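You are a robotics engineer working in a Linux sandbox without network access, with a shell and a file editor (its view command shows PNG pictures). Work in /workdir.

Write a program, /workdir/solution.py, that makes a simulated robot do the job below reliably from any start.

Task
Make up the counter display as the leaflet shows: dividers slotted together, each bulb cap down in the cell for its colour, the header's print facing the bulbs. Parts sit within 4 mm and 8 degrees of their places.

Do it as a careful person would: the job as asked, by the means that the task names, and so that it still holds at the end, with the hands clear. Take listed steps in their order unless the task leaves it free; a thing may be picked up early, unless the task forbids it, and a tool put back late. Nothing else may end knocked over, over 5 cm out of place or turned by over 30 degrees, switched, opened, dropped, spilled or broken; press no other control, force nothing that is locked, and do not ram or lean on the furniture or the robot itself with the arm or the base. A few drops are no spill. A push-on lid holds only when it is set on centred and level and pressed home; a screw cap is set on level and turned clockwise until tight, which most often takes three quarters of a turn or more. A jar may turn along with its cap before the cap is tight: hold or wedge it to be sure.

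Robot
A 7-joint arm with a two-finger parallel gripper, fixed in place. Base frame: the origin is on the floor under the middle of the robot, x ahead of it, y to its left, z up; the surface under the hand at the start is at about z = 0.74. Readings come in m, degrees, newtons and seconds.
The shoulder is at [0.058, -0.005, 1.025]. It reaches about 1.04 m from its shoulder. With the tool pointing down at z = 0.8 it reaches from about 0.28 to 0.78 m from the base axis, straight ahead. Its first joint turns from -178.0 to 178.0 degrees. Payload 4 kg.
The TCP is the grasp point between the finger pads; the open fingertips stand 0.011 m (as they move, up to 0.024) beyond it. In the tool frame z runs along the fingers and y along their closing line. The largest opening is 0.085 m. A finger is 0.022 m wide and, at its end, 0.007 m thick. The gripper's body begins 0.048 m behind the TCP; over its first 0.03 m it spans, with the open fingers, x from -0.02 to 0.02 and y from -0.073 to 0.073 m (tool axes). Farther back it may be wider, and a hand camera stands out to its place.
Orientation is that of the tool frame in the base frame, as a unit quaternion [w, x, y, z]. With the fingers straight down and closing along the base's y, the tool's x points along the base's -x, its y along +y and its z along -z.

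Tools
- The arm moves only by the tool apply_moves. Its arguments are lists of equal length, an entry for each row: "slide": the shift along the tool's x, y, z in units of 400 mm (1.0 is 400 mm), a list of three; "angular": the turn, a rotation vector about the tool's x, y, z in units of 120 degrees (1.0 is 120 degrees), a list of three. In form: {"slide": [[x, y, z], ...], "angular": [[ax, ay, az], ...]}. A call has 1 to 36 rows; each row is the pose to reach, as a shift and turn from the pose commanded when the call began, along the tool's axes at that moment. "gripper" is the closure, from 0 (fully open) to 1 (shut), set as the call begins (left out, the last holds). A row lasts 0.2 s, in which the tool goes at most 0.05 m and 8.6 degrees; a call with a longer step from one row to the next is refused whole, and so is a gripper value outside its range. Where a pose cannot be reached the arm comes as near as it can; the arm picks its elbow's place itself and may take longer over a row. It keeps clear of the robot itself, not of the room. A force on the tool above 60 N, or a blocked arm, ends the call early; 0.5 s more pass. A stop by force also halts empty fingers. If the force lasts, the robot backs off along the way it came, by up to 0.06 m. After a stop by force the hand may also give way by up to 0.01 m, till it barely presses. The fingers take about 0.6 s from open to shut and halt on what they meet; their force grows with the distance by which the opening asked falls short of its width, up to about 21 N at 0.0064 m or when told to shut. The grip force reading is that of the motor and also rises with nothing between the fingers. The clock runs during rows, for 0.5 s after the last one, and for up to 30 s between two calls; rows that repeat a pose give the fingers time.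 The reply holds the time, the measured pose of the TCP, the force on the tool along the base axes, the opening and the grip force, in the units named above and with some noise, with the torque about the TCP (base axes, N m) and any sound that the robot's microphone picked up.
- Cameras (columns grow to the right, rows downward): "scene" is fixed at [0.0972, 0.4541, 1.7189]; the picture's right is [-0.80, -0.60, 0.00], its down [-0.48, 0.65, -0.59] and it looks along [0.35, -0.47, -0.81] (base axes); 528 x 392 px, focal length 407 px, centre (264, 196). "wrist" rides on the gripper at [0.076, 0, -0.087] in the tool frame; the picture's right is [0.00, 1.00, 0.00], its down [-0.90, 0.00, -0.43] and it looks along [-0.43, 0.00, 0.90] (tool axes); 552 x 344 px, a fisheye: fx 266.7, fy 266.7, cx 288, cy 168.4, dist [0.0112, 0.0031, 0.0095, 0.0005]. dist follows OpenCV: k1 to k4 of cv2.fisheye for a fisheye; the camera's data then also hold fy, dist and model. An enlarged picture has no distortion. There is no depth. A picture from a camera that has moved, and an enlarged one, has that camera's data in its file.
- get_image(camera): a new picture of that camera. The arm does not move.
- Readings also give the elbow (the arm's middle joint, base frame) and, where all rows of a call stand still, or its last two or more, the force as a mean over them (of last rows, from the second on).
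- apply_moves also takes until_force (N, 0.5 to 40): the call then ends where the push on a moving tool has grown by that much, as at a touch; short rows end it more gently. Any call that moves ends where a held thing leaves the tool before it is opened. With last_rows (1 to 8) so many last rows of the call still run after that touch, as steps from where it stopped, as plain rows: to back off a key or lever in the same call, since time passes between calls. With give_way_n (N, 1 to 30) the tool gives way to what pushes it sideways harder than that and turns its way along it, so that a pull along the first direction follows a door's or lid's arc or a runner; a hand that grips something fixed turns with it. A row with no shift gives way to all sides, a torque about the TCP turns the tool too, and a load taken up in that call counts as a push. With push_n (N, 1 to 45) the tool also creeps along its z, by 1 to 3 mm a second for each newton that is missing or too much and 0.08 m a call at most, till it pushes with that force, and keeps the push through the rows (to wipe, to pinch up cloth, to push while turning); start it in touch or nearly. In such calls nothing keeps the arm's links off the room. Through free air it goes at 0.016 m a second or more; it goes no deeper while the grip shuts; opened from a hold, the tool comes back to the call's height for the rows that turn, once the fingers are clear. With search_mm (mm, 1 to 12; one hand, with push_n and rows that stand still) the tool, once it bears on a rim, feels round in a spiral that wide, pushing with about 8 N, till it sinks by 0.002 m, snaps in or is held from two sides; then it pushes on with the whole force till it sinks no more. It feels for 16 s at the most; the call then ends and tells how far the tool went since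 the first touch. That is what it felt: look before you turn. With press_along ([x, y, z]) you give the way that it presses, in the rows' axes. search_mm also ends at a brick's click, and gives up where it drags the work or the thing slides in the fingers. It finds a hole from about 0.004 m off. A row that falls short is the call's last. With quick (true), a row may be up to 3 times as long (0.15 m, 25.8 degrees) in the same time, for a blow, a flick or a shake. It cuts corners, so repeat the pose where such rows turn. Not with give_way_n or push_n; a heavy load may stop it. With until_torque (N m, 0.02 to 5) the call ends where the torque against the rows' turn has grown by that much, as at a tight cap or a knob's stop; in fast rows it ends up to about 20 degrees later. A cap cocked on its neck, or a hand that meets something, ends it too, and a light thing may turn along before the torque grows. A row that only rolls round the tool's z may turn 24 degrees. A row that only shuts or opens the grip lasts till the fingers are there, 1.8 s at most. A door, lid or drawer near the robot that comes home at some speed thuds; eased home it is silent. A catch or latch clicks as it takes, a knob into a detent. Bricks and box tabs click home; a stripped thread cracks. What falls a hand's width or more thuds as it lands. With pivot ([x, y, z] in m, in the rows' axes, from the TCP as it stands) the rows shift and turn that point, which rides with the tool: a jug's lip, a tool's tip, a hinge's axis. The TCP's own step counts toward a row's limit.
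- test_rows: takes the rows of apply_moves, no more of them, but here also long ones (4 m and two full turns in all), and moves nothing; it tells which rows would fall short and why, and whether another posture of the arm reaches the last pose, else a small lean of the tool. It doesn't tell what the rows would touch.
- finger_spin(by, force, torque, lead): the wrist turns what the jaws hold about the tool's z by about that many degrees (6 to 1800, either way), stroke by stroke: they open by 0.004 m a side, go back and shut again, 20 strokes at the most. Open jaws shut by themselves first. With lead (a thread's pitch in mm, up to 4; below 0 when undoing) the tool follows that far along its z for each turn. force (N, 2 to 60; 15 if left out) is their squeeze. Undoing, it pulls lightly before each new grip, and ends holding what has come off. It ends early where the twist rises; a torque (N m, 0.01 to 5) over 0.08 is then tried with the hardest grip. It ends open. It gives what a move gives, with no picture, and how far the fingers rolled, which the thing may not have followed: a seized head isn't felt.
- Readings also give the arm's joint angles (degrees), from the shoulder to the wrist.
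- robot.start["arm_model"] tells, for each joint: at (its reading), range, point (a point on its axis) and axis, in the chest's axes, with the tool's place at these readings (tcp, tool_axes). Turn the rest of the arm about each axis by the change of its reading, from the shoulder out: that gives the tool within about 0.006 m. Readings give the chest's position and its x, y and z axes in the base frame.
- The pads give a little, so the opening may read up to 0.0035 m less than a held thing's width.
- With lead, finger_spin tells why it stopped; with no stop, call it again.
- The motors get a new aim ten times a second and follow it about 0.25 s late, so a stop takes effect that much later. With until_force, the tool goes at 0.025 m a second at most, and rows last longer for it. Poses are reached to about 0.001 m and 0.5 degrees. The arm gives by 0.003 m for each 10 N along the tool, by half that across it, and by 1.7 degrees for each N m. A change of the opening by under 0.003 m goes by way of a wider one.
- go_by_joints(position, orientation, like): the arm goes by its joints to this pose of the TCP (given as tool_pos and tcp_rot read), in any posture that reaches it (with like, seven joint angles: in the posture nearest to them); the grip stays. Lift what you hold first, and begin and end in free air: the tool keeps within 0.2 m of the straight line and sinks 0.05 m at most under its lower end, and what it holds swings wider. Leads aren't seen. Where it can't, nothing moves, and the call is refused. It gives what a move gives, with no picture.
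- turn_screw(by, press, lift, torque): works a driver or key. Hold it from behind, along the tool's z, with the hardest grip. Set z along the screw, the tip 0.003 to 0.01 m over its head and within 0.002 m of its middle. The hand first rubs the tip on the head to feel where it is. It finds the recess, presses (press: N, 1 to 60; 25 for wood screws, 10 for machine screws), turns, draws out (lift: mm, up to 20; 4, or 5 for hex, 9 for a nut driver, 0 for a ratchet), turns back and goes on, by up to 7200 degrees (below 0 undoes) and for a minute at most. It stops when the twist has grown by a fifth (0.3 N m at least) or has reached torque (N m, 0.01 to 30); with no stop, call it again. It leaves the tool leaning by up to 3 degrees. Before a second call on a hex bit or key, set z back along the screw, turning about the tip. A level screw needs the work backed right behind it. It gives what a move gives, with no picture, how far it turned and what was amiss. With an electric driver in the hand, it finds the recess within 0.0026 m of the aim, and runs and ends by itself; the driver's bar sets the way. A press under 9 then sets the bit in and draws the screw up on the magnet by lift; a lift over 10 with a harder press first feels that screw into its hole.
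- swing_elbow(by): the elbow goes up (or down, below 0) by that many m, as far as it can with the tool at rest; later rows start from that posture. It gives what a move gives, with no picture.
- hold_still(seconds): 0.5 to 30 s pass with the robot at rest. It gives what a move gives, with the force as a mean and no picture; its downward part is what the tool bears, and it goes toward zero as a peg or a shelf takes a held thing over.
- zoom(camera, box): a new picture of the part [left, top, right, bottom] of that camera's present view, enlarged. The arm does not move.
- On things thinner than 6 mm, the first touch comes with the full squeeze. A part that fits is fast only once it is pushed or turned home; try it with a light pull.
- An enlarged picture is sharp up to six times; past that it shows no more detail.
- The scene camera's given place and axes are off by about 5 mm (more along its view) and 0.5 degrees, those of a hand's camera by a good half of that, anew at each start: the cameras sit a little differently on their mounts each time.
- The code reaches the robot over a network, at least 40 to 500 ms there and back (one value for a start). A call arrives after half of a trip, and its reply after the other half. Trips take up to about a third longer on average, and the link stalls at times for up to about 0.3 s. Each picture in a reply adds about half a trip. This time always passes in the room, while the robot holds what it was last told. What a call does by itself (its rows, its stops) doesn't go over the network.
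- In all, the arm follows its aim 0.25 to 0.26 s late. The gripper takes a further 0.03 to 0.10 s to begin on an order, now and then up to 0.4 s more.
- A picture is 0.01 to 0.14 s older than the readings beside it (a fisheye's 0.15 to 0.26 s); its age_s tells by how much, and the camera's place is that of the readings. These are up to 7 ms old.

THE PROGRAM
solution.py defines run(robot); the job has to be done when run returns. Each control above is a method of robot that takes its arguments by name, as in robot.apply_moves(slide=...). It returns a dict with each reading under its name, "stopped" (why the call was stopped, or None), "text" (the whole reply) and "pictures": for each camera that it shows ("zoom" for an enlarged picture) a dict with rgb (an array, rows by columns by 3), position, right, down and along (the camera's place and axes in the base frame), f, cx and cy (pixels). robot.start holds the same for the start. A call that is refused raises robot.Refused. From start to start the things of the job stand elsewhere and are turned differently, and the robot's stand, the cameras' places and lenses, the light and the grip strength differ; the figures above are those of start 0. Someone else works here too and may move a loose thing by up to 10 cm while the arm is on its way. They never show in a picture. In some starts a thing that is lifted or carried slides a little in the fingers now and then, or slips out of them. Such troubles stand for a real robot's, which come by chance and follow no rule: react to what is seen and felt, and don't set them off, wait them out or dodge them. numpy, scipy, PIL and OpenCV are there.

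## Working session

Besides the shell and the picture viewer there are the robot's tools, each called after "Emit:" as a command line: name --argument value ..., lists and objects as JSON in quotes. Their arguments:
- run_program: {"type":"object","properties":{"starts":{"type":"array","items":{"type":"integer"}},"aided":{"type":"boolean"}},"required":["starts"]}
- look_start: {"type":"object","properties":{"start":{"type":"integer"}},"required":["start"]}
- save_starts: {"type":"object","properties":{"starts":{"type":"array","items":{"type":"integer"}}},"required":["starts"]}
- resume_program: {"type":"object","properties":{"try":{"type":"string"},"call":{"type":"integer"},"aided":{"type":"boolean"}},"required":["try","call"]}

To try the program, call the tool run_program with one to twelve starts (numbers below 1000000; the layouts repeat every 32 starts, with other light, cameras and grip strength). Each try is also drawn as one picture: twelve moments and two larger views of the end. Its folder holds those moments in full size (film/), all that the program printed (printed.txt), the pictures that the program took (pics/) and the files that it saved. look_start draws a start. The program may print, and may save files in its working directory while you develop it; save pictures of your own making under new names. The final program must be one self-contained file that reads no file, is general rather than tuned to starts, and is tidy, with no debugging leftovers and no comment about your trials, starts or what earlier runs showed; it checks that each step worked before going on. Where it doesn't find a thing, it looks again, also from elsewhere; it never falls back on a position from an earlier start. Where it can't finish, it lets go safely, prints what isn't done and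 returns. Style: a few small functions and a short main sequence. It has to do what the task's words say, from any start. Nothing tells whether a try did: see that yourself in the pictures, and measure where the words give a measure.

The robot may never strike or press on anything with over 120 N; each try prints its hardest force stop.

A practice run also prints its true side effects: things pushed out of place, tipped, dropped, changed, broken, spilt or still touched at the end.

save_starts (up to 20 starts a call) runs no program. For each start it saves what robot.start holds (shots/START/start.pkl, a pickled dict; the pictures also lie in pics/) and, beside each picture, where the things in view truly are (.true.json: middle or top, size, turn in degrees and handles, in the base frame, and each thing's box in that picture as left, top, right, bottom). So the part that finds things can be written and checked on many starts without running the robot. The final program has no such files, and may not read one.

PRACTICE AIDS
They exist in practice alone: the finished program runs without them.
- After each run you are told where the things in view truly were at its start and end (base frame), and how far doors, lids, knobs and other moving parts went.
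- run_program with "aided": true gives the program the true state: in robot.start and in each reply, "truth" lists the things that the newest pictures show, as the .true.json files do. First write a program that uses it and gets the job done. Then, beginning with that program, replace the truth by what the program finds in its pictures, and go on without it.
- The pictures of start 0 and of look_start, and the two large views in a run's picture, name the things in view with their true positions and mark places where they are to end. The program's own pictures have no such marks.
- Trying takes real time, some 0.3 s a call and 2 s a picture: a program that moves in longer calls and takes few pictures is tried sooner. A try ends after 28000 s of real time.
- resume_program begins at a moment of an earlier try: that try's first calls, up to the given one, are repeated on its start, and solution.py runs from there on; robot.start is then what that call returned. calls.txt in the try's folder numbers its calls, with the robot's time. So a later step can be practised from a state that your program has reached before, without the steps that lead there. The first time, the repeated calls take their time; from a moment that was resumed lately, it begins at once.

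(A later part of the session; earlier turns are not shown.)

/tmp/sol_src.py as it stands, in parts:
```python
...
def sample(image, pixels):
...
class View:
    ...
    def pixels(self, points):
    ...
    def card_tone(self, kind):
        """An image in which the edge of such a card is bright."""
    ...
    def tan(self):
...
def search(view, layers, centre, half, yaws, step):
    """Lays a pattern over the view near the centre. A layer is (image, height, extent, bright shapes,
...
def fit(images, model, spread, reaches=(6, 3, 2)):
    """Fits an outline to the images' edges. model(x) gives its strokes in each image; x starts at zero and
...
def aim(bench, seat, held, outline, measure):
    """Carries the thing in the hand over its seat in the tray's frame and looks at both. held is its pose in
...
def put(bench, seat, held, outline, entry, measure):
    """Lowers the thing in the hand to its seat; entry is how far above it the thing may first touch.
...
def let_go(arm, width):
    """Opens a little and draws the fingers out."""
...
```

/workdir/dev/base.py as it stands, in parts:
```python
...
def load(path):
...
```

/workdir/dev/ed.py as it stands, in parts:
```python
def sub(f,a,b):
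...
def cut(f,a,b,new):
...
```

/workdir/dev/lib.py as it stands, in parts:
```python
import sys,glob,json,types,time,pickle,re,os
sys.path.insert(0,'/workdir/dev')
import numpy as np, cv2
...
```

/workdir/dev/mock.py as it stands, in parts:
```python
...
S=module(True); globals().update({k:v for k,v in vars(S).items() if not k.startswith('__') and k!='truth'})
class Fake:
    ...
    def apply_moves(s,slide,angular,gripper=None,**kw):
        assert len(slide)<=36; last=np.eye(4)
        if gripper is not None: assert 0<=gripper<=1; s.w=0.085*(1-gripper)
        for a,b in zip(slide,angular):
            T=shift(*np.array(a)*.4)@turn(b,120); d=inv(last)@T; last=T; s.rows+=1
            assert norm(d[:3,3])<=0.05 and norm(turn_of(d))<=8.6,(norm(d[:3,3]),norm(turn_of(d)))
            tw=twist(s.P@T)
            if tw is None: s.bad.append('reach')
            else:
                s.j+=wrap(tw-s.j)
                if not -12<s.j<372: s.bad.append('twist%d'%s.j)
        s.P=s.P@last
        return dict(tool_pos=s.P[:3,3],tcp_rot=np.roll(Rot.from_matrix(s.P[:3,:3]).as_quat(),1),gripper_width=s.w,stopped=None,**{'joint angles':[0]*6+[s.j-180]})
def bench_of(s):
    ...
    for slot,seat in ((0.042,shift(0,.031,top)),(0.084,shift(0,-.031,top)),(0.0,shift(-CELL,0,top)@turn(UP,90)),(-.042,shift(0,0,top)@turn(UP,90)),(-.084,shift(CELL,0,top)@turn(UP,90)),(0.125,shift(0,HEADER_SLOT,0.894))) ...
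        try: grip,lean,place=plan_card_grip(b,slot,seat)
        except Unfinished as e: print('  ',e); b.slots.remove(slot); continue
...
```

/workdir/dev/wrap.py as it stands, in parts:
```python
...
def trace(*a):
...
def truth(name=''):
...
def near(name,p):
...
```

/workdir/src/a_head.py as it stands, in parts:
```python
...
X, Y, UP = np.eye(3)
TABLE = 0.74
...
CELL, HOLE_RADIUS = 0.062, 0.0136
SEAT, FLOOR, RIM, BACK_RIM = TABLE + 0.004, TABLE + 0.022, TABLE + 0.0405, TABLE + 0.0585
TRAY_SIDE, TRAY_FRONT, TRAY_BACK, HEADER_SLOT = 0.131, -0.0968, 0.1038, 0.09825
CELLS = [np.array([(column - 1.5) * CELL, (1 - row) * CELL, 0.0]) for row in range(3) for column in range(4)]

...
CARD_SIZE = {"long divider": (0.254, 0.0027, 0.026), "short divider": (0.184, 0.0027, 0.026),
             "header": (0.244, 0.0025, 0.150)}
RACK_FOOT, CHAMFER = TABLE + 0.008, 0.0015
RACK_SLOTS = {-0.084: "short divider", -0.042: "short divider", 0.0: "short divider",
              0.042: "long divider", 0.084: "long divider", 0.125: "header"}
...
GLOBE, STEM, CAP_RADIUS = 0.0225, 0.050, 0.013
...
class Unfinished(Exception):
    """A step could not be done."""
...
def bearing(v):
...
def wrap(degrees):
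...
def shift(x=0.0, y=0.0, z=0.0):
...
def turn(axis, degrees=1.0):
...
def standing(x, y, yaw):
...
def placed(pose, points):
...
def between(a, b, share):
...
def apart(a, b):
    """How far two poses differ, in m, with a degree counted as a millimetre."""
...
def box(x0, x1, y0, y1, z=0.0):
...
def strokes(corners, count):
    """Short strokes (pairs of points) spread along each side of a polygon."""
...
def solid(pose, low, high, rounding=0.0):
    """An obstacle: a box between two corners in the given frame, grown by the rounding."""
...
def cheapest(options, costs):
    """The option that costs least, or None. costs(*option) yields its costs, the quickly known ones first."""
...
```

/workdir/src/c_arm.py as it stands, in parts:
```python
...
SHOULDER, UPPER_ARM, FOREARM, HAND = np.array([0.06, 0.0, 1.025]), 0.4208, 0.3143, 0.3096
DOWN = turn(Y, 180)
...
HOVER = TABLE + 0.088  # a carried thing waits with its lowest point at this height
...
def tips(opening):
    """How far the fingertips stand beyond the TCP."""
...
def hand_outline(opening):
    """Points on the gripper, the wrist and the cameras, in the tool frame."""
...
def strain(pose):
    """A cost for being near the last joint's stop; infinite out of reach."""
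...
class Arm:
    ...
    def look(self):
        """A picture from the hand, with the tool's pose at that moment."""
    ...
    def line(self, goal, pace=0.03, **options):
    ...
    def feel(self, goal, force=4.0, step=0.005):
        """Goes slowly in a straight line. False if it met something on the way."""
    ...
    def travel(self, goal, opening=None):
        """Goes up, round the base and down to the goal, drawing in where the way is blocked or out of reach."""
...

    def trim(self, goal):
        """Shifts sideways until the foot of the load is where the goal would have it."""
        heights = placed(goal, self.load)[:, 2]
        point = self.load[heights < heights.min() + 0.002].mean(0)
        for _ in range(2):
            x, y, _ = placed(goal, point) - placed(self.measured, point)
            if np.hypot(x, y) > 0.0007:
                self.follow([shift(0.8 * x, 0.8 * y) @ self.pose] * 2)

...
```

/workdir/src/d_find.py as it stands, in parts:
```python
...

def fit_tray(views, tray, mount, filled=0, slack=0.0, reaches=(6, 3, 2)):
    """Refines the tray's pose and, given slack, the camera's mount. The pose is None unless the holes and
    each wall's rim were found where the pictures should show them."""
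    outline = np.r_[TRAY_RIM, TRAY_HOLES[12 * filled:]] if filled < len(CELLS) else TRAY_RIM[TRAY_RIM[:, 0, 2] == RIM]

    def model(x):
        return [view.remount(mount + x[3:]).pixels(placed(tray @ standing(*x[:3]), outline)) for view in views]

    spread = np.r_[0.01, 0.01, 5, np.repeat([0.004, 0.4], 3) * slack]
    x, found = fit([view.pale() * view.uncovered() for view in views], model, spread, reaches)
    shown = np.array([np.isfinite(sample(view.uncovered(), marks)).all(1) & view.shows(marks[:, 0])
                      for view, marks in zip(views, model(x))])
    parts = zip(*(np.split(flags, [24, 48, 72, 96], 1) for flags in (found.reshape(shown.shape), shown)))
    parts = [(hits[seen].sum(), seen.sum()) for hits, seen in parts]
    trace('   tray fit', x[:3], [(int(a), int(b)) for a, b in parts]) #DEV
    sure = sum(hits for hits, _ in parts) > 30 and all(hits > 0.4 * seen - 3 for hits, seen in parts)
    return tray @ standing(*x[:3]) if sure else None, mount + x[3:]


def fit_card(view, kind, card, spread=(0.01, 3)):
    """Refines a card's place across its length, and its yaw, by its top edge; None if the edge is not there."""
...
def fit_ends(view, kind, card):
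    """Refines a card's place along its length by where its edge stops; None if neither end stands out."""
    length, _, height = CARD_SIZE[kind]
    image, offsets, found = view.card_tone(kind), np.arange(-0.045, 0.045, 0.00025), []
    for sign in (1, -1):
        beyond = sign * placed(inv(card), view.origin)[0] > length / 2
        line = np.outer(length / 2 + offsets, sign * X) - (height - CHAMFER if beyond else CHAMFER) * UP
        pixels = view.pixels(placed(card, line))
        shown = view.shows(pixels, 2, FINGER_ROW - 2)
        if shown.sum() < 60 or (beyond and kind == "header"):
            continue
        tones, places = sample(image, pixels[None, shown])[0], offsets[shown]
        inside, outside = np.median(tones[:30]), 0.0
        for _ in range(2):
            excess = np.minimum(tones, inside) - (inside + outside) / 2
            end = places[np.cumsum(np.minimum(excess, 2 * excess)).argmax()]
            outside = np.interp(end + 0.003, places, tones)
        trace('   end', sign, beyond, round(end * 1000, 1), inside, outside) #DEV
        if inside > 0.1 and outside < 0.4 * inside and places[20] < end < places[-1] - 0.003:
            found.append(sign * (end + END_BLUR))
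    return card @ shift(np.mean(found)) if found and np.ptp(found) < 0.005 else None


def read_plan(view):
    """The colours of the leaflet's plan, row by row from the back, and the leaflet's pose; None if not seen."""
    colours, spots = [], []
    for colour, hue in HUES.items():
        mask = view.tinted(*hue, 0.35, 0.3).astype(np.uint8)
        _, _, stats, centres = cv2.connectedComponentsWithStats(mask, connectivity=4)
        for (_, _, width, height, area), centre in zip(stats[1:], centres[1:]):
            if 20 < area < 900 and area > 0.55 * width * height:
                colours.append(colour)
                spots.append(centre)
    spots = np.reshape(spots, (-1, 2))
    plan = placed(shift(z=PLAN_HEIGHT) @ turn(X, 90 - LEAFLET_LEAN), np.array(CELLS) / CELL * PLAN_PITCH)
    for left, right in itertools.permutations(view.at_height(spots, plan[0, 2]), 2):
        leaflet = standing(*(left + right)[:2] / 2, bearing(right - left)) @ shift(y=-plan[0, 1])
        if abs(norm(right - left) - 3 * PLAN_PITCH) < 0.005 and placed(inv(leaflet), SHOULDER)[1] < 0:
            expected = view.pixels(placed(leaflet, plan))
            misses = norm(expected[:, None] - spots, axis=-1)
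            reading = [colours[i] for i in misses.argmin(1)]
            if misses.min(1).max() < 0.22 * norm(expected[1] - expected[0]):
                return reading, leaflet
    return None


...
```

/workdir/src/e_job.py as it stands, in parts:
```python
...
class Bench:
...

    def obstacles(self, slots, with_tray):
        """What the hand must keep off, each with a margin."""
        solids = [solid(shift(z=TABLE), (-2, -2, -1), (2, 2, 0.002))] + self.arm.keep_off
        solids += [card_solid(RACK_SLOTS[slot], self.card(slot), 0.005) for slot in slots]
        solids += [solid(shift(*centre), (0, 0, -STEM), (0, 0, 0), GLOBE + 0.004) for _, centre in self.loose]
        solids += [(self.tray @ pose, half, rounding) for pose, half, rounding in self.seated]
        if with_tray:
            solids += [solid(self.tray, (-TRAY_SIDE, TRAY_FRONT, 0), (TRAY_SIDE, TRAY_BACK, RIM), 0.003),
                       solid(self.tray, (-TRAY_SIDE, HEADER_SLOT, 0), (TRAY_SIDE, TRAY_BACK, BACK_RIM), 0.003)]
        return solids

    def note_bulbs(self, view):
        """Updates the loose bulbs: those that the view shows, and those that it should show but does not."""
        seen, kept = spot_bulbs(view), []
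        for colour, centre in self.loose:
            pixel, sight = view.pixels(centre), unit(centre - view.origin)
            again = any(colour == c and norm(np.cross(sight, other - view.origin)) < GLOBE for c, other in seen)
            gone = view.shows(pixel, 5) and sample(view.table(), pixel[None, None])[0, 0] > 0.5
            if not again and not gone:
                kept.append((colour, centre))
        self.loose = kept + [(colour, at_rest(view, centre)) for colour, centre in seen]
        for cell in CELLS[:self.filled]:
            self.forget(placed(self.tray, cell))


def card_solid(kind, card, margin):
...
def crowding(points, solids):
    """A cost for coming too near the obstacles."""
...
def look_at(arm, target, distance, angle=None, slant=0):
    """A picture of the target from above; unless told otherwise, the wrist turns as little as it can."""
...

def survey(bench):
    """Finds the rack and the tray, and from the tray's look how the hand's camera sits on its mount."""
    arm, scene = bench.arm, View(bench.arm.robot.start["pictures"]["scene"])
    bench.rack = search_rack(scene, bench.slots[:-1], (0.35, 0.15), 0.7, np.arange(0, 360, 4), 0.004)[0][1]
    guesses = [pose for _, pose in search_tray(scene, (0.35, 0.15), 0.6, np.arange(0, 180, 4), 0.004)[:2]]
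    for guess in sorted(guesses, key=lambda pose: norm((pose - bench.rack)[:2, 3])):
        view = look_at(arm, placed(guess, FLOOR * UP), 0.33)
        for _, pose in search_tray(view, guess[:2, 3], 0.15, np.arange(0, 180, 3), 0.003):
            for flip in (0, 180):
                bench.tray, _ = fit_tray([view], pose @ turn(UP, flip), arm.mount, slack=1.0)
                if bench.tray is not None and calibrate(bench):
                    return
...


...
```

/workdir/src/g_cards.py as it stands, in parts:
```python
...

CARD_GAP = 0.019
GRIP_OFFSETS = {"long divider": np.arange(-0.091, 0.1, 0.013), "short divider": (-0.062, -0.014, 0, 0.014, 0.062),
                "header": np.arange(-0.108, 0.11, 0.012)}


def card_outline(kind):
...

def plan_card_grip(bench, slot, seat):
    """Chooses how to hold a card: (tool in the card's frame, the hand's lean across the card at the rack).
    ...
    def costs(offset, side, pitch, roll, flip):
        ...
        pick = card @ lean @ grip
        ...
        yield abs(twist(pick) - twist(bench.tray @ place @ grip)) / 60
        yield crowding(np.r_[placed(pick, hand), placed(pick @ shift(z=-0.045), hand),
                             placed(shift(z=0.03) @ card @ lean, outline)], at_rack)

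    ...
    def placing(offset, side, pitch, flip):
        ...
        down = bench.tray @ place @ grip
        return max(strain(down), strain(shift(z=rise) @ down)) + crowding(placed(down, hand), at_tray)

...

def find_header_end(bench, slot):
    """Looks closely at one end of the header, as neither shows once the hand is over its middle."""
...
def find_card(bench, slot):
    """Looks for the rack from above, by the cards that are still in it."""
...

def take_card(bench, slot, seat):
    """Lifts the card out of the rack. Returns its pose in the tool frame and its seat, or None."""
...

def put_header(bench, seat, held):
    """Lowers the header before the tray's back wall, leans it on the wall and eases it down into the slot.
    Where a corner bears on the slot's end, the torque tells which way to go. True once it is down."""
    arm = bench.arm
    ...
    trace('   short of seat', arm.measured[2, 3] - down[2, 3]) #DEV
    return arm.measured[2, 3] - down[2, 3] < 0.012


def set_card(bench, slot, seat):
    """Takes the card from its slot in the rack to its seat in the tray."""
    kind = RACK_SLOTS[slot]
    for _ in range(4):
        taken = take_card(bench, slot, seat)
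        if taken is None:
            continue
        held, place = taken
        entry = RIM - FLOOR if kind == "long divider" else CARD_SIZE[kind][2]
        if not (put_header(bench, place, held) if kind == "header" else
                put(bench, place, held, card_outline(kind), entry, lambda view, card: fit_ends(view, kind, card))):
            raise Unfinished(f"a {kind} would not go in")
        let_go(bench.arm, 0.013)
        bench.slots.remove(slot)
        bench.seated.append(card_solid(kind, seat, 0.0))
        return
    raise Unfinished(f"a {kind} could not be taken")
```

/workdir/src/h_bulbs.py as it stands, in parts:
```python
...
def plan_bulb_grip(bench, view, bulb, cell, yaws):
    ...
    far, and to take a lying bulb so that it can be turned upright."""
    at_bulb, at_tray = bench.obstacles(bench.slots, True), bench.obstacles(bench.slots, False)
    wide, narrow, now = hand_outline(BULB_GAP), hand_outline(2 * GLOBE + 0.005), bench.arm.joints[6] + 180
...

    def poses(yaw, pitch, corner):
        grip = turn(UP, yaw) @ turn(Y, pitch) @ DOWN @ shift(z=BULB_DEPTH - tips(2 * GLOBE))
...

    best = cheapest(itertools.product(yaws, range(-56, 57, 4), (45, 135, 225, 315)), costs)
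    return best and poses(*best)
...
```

View /workdir/v/a.png

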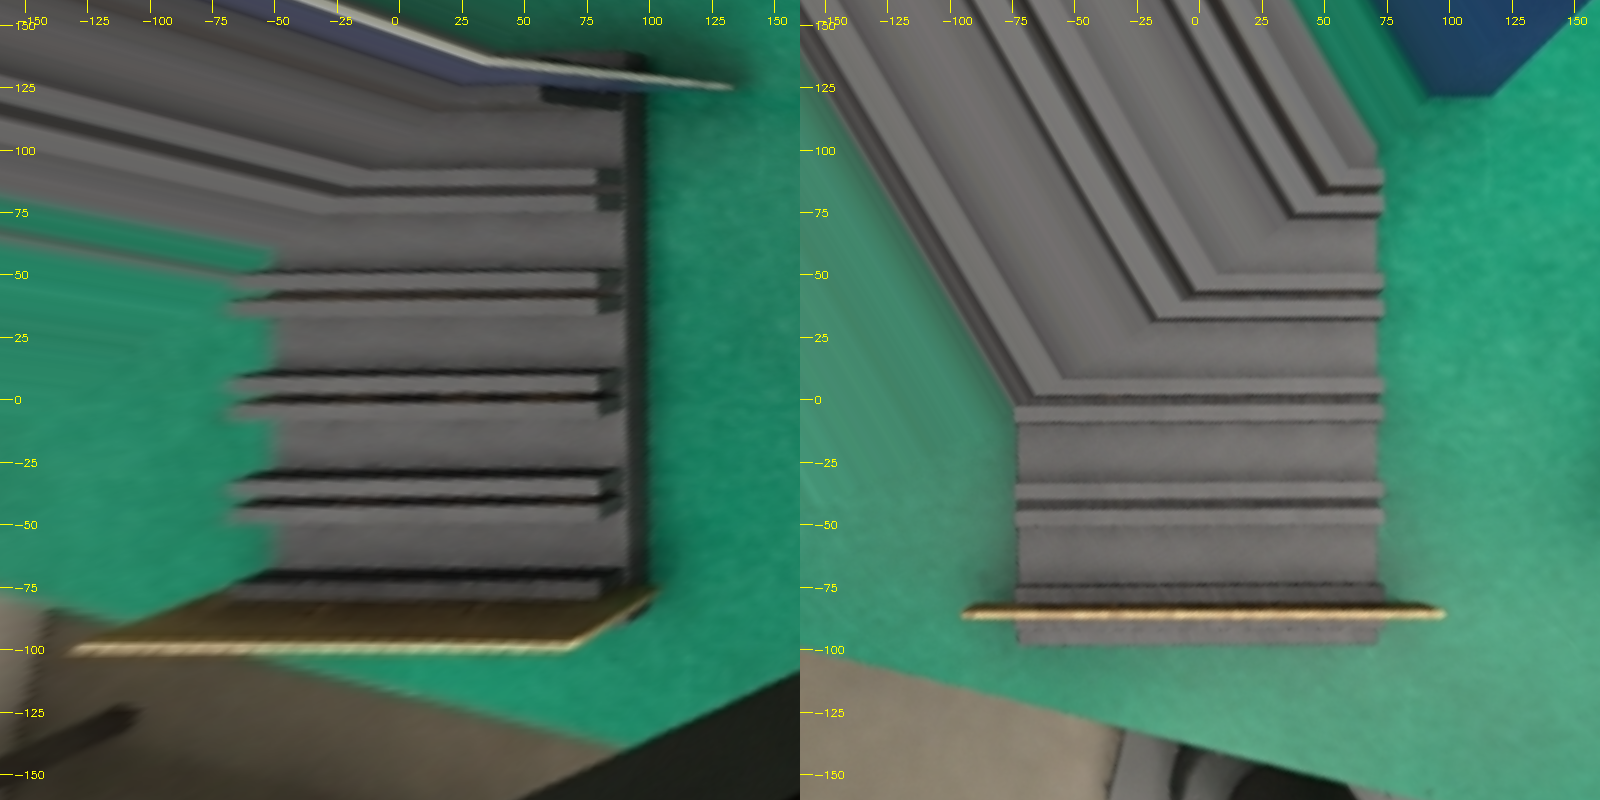

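```bash
cd /workdir && cp -r src /tmp/src_020 && cat > /tmp/e.py <<'E'
import sys; sys.path.insert(0,'/workdir/dev')
from ed import *
# ---- finding
sub('d_find.py','def fit_tray(','''def search_strip(view, kind, centre, half, yaws):
    """Finds a divider that lies on its face, on the table or higher up. Returns (contrast, pose of its middle)."""
    x, _, y = np.divide(CARD_SIZE[kind], 2)
    found = [(score, shift(z=z) @ pose) for z in TABLE + np.array([0.002, 0.018, 0.034, 0.05]) for score, pose in search(
        view, [(view.tan(), z, box(-x - 0.02, x + 0.02, -y - 0.005, y + 0.005), [box(-x, x, -y, y)], [])],
        centre, half, yaws, 0.002)]
    return max(found, key=lambda entry: entry[0], default=(0, None))


def fit_tray(''')
sub('d_find.py','def read_plan(','''def fit_strip(view, kind, strip):
    """Refines a lying divider's pose and turns it so that y points to its top edge; None if it is not there."""
    length, _, height = CARD_SIZE[kind]
    image, outline = view.card_tone(kind), strokes(box(-length / 2, length / 2, -height / 2, height / 2), 24)

    def model(x):
        return [view.pixels(placed(strip @ shift(*x[:3]) @ turn((0, *x[3:5])), outline * (1, 1 + x[5], 1)))]

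    x, found = fit([image], model, np.array([0.01, 0.01, 0.02, 3, 3, 0.04]), (12, 5, 2))
    strip = strip @ shift(*x[:3]) @ turn((0, *x[3:5]))
    near_notch = np.stack(np.meshgrid(np.arange(-0.007, 0.0071, 0.0005), np.arange(0.003, 0.0101, 0.001), 0), -1)[:, :, 0]
    dips = [sum(np.ptp(sample(image, view.pixels(placed(strip, near_notch * (1, side, 1) + notch * X))).mean(0))
                for notch in NOTCHES[kind]) for side in (1, -1)]
    trace('   strip fit', x, found.reshape(4, -1).mean(1), dips) #DEV
    if found.mean() < 0.55 or abs(x[5]) > 0.2:
        return None
    return strip if (dips[0] > dips[1]) == (kind == "long divider") else strip @ turn(UP, 180)


def read_plan(''')
sub('a_head.py','''RACK_FOOT, CHAMFER = TABLE + 0.008, 0.0015
''','''NOTCHES = {"long divider": (-CELL, 0, CELL), "short divider": (-CELL / 2, CELL / 2)}  # in the top, in the bottom edge
RACK_FOOT, RACK_TOP, CHAMFER = TABLE + 0.008, TABLE + 0.018, 0.0015
''')
# ---- bench
cut('e_job.py','    def obstacles(','    def note_bulbs','''    def obstacles(self, but=None, walls=True, margin=0.005):
        """What the hand must keep off, each with a margin, but for the card of the given slot."""
        solids = [solid(shift(z=TABLE), (-2, -2, -1), (2, 2, 0.4 * margin)),
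                  solid(self.rack, (-0.075, -0.1, 0), (0.075, 0.14, RACK_TOP)), *self.arm.keep_off]
        solids += [card_solid(RACK_SLOTS[slot], self.card(slot), margin) for slot in self.slots if slot != but]
        solids += [solid(shift(*centre), (0, 0, -STEM), (0, 0, 0), GLOBE + 0.004) for _, centre in self.loose]
        solids += [(self.tray @ pose, half, rounding) for pose, half, rounding in self.seated]
        if walls:
            solids += [solid(self.tray, (x0, y0, 0), (x1, y1, top), 0.6 * margin) for x0, x1, y0, y1, top in TRAY_PARTS]
        return solids

''')
sub('a_head.py','''CELLS = [''','''TRAY_PARTS = [(-TRAY_SIDE, TRAY_SIDE, TRAY_FRONT, TRAY_BACK, FLOOR), (-TRAY_SIDE, TRAY_SIDE, TRAY_FRONT, -0.093, RIM),
              (-TRAY_SIDE, -0.124, TRAY_FRONT, TRAY_BACK, RIM), (0.124, TRAY_SIDE, TRAY_FRONT, TRAY_BACK, RIM),
              (-TRAY_SIDE, TRAY_SIDE, 0.093, TRAY_BACK, RIM), (-TRAY_SIDE, TRAY_SIDE, 0.1, TRAY_BACK, BACK_RIM)]
CELLS = [''')
sub('h_bulbs.py','bench.obstacles(bench.slots, True), bench.obstacles(bench.slots, False)','bench.obstacles(), bench.obstacles(walls=False)')
sub('e_job.py','def survey(','''def look_along(arm, pose, distance):
    """A picture from above in which the pose's x axis runs from side to side."""
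    angle = (bearing(pose[:3, 0]) - bearing(pose[:3, 3] - SHOULDER) - 90) % 180
    angles = [a for a in (angle, angle + 180) if 20 < a < 340]
    return look_at(arm, pose[:3, 3], distance, min(angles, key=lambda a: abs(a - arm.joints[6] - 180)))


def survey(''')
# ---- cards
cut('g_cards.py','CARD_GAP =','GRIP_OFFSETS =','''CARD_GAP = 0.019
# How a card is pinched: the grip's depth, the depth of the line that the hand leans about, its leans, its opening.
PINCHES = {"header": (0.014, 0.007, range(-18, 19, 3), CARD_GAP), "standing": (0.011, 0.016, range(-30, 31, 3), CARD_GAP),
           "lying": (0.020, 0.022, range(-55, -39, 5), 0.05)}
''')
cut('g_cards.py','def plan_card_grip','    def poses(','''def plan_card_grip(bench, slot, card, seat, pinch):
    """Chooses how to hold a card: (tool in the card's frame, the hand's lean across the card, its seat), or None.
    The lean keeps the hand off the header or brings the card within reach; the card follows it once lifted."""
    kind, (depth, hinge, rolls, opening) = RACK_SLOTS[slot], PINCHES[pinch]
    length, _, height = CARD_SIZE[kind]
    at_card, at_tray = bench.obstacles(slot), bench.obstacles(slot, walls=False)
    wide, narrow = hand_outline(opening), hand_outline(CARD_GAP)
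    outline, rise = card_outline(kind), HOVER - seat[2, 3] + height

''')
sub('g_cards.py','''np.r_[placed(pick, hand), placed(pick @ shift(z=-0.045), hand),
                             placed(shift(z=0.03) @ card @ lean, outline)], at_rack)''','''np.r_[placed(pick, wide), placed(pick @ shift(z=-0.045), wide),
                             placed(shift(z=0.03) @ card @ lean, outline)], at_card)''')
sub('g_cards.py','crowding(placed(down, hand), at_tray)','crowding(placed(down, narrow), at_tray)')
cut('g_cards.py','    best = cheapest(','def find_header_end','''    best = cheapest(itertools.product(GRIP_OFFSETS[kind], (0, 180), range(-35, 36, 5), rolls,
                                      (0,) if kind == "header" else (0, 180)), costs)
    return best and poses(*best)


''')
cut('g_cards.py','def take_card','def put_header','''def lift_card(arm, kind, pose, held):
    """Pinches a card at the tool's pose and lifts it; held is the card's pose in the tool frame. True if it came."""
    opening = arm.opening
    if arm.feel(pose) and 0.0012 < arm.grip(0) < 0.009:
        arm.load = placed(held, card_outline(kind))
        if arm.line(shift(z=0.03) @ arm.pose, 0.008):
            return True
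    let_go(arm, opening)
    return False


def take_card(bench, slot, seat):
    """Lifts the card out of the rack. Returns its seat and its pose in the tool frame, or None."""
    arm, kind = bench.arm, RACK_SLOTS[slot]
    find_card(bench, slot)
    plan = plan_card_grip(bench, slot, bench.card(slot), seat, "header" if kind == "header" else "standing")
    if plan is None:
        raise Unfinished(f"a {kind} is out of reach")
    grip, lean, place = plan
    arm.travel(bench.card(slot) @ lean @ grip @ shift(z=-0.045), CARD_GAP)
    view = arm.look()
    card = fit_card(view, kind, bench.card(slot))
    if card is None or apart(card, bench.card(slot)) > 0.007:
        return None
    seen = None if kind == "header" else fit_ends(view, kind, card)
    card = card if seen is None else seen
    DEV.card(card, kind) #DEV
    return (place, inv(grip)) if lift_card(arm, kind, card @ lean @ grip, inv(grip)) else None


''')
t=open('/workdir/src/g_cards.py').read(); i=t.index('def put_header'); j=t.index('def set_card')
open('/workdir/src/g_cards.py','w').write(t[:i].rstrip('\n')+'\n')
open('/workdir/src/i_seat.py','w').write('''

# ---------------------------------------------------------------- seating the cards

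def stands_seated(bench, kind, seat):
    """Looks from the side, where a raised end shows as a shift of the divider's top edge."""
    card = bench.tray @ seat
    target = min(placed(card, [0.13 * Y, -0.13 * Y]), key=lambda point: abs(norm(point - SHOULDER) - 0.5))
    view = look_at(bench.arm, target, 0.19)
    tray, _ = fit_tray([view], bench.tray, bench.arm.mount)
    card = card if tray is None else tray @ seat
    seen = fit_card(view, kind, card)
    ends = np.outer((-0.5, 0.5), CARD_SIZE[kind][0] * X)
    trace('   seated ends', None if seen is None else (placed(inv(card) @ seen, ends)[:, 1] * 1000).round(1)) #DEV
    return seen is not None and np.abs(placed(inv(card) @ seen, ends)[:, 1]).max() < 0.004


def seat_divider(bench, kind, seat, held):
    """Puts the divider in the hand into the tray, and lifts it again if it is not down at both ends."""
    arm, entry = bench.arm, RIM - FLOOR if kind == "long divider" else CARD_SIZE[kind][2]
    for _ in range(3):
        if not put(bench, seat, held, card_outline(kind), entry, lambda view, card: fit_ends(view, kind, card)):
            break
        released = arm.measured
        let_go(arm, 0.013)
        if stands_seated(bench, kind, seat):
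            return
        trace('NOTE divider not seated') #DEV
        arm.travel(released @ shift(z=-0.045), CARD_GAP)
        if not lift_card(arm, kind, released, held):
            raise Slipped
    raise Unfinished(f"a {kind} would not go in")


'''+t[i:j].replace('def put_header(','def seat_header(').replace(' True once it is down."""','"""').replace('''    return arm.measured[2, 3] - down[2, 3] < 0.012
''','''    if arm.measured[2, 3] - down[2, 3] > 0.012:
        raise Unfinished("the header would not go in")
    let_go(arm, 0.013)
    if fit_card(arm.look(), "header", bench.tray @ seat) is None:
        raise Unfinished("the header does not stand in its slot")
''')+'''def set_card(bench, slot, seat):
    """Takes the card from its slot in the rack to its seat in the tray, and goes after it if it slips."""
    kind, slipped = RACK_SLOTS[slot], False
    for _ in range(8):
        try:
            strip = find_stray(bench, slot) if slipped and kind != "header" else None
            taken = take_card(bench, slot, seat) if strip is None else take_stray(bench, slot, strip, seat)
            if taken is None:
                continue
            seat_header(bench, *taken) if kind == "header" else seat_divider(bench, kind, *taken)
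            bench.slots.remove(slot)
            bench.seated.append(card_solid(kind, seat, 0.0))
            return
        except Slipped:
            trace('NOTE card slipped') #DEV
            slipped = True
            let_go(bench.arm, CARD_GAP)
    raise Unfinished(f"a {kind} could not be taken")
''')
open('/workdir/src/h_stray.py','w').write('''

# ---------------------------------------------------------------- a divider that has fallen over

EDGE_GAP = 0.031


def find_stray(bench, slot):
    """Looks under the hand, at the rack and at the tray for a divider that lies on its face."""
    arm, kind, looked = bench.arm, RACK_SLOTS[slot], []
    card = bench.card(slot)
    below = shift(*(arm.pose - card)[:2, 3]) @ card
    for place in (below, card, between(card, bench.tray @ shift(z=RIM), 0.5), bench.tray @ shift(z=RIM)):
        if all(norm((place - other)[:2, 3]) > 0.1 for other in looked):
            looked.append(place)
            score, strip = search_strip(look_along(arm, place, 0.34), kind, place[:2, 3], 0.14, np.arange(0, 180, 2))
            trace('   stray', score, strip[:3, 3] if score else '') #DEV
            if score > 0.4:
                view = look_along(arm, strip, 0.23)
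                score, strip = search_strip(view, kind, strip[:2, 3], 0.03, bearing(strip[:, 0]) + np.arange(-6, 7))
                strip = fit_strip(view, kind, strip) if score > 0.5 else None
                DEV.strip(score, strip, kind) #DEV
                if strip is not None:
                    return strip
    return None


def on_edge(strip):
    """The pose that a lying divider would have if it were stood up on its bottom edge."""
    height = CARD_SIZE["long divider"][2]
    return strip @ shift(0, -height / 2, height)


def rests(kind):
    """Places in the tray's frame where a divider can lie with room under it: from the front wall to the
    back wall, or across the long dividers."""
    slope = np.degrees(np.arctan2(BACK_RIM - RIM, TRAY_BACK - TRAY_FRONT)) if kind == "long divider" else 0
    offsets = (0.004,) if slope else (-0.008, -0.02)
    return [shift(x, y, (RIM + BACK_RIM) / 2) @ turn(X, slope) @ turn(UP, yaw)
            for x in (0.04, 0.09) for y in offsets for yaw in (90, 270)]


def plan_edge_grip(bench, slot, strip, seat):
    """Chooses how to hold a lying divider between its edges: (tool in its frame, where to lay it), or None."""
    kind, solids, hand = RACK_SLOTS[slot], bench.obstacles(slot, margin=0.0), hand_outline(EDGE_GAP)
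    length, _, height = CARD_SIZE[kind]
    places = rests(kind)
    useless = [plan_card_grip(bench, slot, on_edge(bench.tray @ rest), seat, "lying") is None for rest in places]
    trace('   useless', useless) #DEV

    def grip(offset, pitch, side):
        room = placed(strip, offset * X)[2] - TABLE - 0.011 * np.sin(np.radians(abs(pitch)))
        return shift(offset, 0, -min(0.008, room + 0.003)) @ turn(Y, pitch) @ turn(UP, side) @ DOWN @ shift(z=-tips(height))

    def costs(offset, pitch, side, index):
        flat = placed(strip, offset * X)[2] < TABLE + 0.008
        yield 100 * abs(offset) + (5 if flat else 0.5) * abs(pitch) + 200 * useless[index]
        pick, down = strip @ grip(offset, pitch, side), bench.tray @ places[index] @ grip(offset, pitch, side)
        yield max(strain(pose) for at in (pick, down) for pose in (at, at @ shift(z=-0.04), shift(z=0.04) @ at))
        yield crowding(np.r_[placed(pick, hand), placed(pick @ shift(z=-0.02), hand)], solids[1:])
        yield crowding(placed(down, hand), solids)

    offsets = np.linspace(-1, 1, 25) * (length / 2 - 0.002)
    best = cheapest(itertools.product(offsets, range(-48, 49, 8), (0, 180), range(len(places))), costs)
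    return best and (grip(*best[:3]), places[best[3]])


def lay_on_tray(bench, slot, strip, seat):
    """Lifts a lying divider by its edges and lays it across the tray. Returns its pose there, or None."""
    arm, (length, _, height) = bench.arm, CARD_SIZE[RACK_SLOTS[slot]]
    plan = plan_edge_grip(bench, slot, strip, seat)
    if plan is None:
        raise Unfinished(f"a fallen {RACK_SLOTS[slot]} is out of reach")
    (grip, rest), outline = plan, strokes(box(-length / 2, length / 2, -height / 2, height / 2), 8)[:, 0]
    arm.travel(strip @ grip @ shift(z=-0.04), EDGE_GAP)
    arm.trim(strip @ grip @ shift(z=-0.04), np.zeros(3))
    if not arm.feel(shift(*(arm.pose - arm.measured)[:2, 3]) @ strip @ grip, 3.0, 0.003):
        trace('   edge grip stopped', (arm.measured - strip @ grip)[:3, 3]) #DEV
    if not 0.8 * height < arm.grip(0) < 1.15 * height:
        let_go(arm, EDGE_GAP)
        return None
    held = inv(shift(z=min(0.003, (arm.measured - strip @ grip)[2, 3])) @ grip)
    arm.load = placed(held, outline)
    arm.line(shift(z=0.035) @ arm.pose, 0.008)
    aim(bench, rest, held, outline, lambda view, strip: None)
    arm.feel(shift(z=-0.004) @ bench.tray @ rest @ inv(held), 3.0)
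    let_go(arm, EDGE_GAP + 0.004)
    return bench.tray @ rest


def take_stray(bench, slot, strip, seat):
    """Stands a lying divider up: on the tray, a finger can get under its top edge. Returns as take_card does."""
    arm, kind = bench.arm, RACK_SLOTS[slot]
    rest = lay_on_tray(bench, slot, strip, seat)
    strip = None if rest is None else fit_strip(look_along(arm, rest, 0.23), kind, rest)
    DEV.strip(0, strip, kind) #DEV
    if strip is None:
        return None
    x, y, _ = placed(inv(rest), strip[:3, 3])
    card = on_edge(rest @ standing(x, y, bearing((inv(rest) @ strip)[:, 0])))
    plan = plan_card_grip(bench, slot, card, seat, "lying")
    if plan is None:
        return None
    grip, lean, place = plan
    arm.travel(card @ lean @ grip @ shift(z=-0.045), PINCHES["lying"][3])
    held = inv(grip) @ shift(z=-0.003)
    return (place, held) if lift_card(arm, kind, card @ lean @ grip, held) else None
''')
cut('c_arm.py','    def trim(','        for _ in range(2):','''    def trim(self, goal, point=None):
        """Shifts sideways until a point of the tool frame, else the load's foot, is where the goal would have it."""
        if point is None:
            heights = placed(goal, self.load)[:, 2]
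            point = self.load[heights < heights.min() + 0.002].mean(0)
''')
open('/workdir/dev/wrap.py','a').write('''def strip(score,c,kind):
    if c is None: trace('   strip none',score); return
    t=near(kind,c[:3,3]); trace('NOTE strip',round(float(score),2),c[:3,3].round(3),'top toward',round(np.degrees(np.arctan2(c[1,1],c[0,1]))),'slope',round(np.degrees(c[2,0]),1))
    if t: trace('   TRUE strip err mm',np.round((np.array(t['centre'])-c[:3,3])@c[:3,:3]*1000,1),t)
''')
E
python /tmp/e.py && sed -i 's/plan_card_grip(b,slot,seat)/plan_card_grip(b,slot,b.card(slot),seat,"header" if slot>0.1 else "standing")/; s/stopped=None,/stopped=None,force=[0,0,0],torque=[0,0,0],/' dev/mock.py && cat > dev/t_stray.py <<'E'
from mock import *
top=0.788
SEQ=((0.042,shift(0,.031,top)),(0.084,shift(0,-.031,top)),(0.0,shift(-CELL,0,top)@turn(UP,90)),(-.042,shift(0,0,top)@turn(UP,90)),(-.084,shift(CELL,0,top)@turn(UP,90)))
for s in map(int,sys.argv[1:]):
    f,b=bench_of(s); row=[]; t0=time.time()
    T=truth(s)
    for slot,seat in SEQ:
        for way in (1,-1):
            L=[]; S.trace=lambda *a:L.append(a)
            strip=b.rack@shift(0,slot+way*0.016,0.755)@turn(UP,0 if way>0 else 180)
            p=plan_edge_grip(b,slot,strip,seat); u=[l[1] for l in L if 'useless' in l[0]][0]
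            g=L[-1]
            row.append(('NONE' if p is None else '%d p%d:%d'%(g[1][0]*1000,g[1][1],g[2]))+('/U' if all(u) else ''))
        b.slots.remove(slot); b.seated.append(card_solid(RACK_SLOTS[slot],seat,0))
    print(s,' | '.join(row),'%.0fs'%(time.time()-t0),flush=True)
E
nproc; cd dev; (timeout 550 python t_stray.py 0 1 2 3 > /tmp/a.txt 2>&1 & timeout 550 python t_stray.py 5 7 14 24 > /tmp/b.txt 2>&1; wait); cat /tmp/a.txt /tmp/b.txt
```

```text
2
0 -114 p0:36 | -114 p0:11 | 125 p0:35 | -114 p0:18 | -90 p0:9 | -90 p0:30 | -90 p0:9 | -90 p0:30 | -90 p0:9 | -90 p0:9 38s
1 114 p0:36 | -114 p0:11 | 114 p16:42 | -114 p-8:22 | 90 p0:9 | -90 p0:30 | 90 p0:9 | -90 p0:30 | 90 p0:9 | -90 p0:9 35s
2 114 p0:36 | -114 p0:11 | 114 p8:38 | -114 p0:18 | 90 p0:9 | -90 p0:30 | -90 p0:9 | -90 p0:30 | -90 p0:9 | -90 p0:9 29s
3 -114 p0:36 | -114 p0:11 | 125 p0:35 | -114 p0:18 | -90 p0:9 | -90 p0:30 | -90 p0:9 | -90 p0:30 | -90 p0:9 | -90 p0:9 36s
5 -114 p0:36 | -114 p0:11 | 114 p0:37 | -114 p0:18 | -90 p0:9 | 90 p0:30 | -90 p0:9 | 90 p0:30 | -90 p0:9 | -90 p0:9 35s
7 -114 p0:36 | -114 p0:11 | -125 p0:35 | -114 p0:18 | -90 p0:9 | -90 p0:30 | -90 p0:9 | 90 p0:30 | -90 p0:9 | -90 p0:9 47s
14 114 p0:36 | -125 p0:12 | NONE | -125 p0:19 | -90 p0:9 | -90 p0:30 | -90 p0:9 | -90 p0:30 | -90 p0:9 | -90 p0:9 44s
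24 114 p0:36 | -114 p0:11 | 125 p8:39 | -114 p0:18 | 90 p0:9 | -90 p0:30 | 90 p0:9 | 90 p0:30 | -90 p0:9 | -90 p0:9 20s
```

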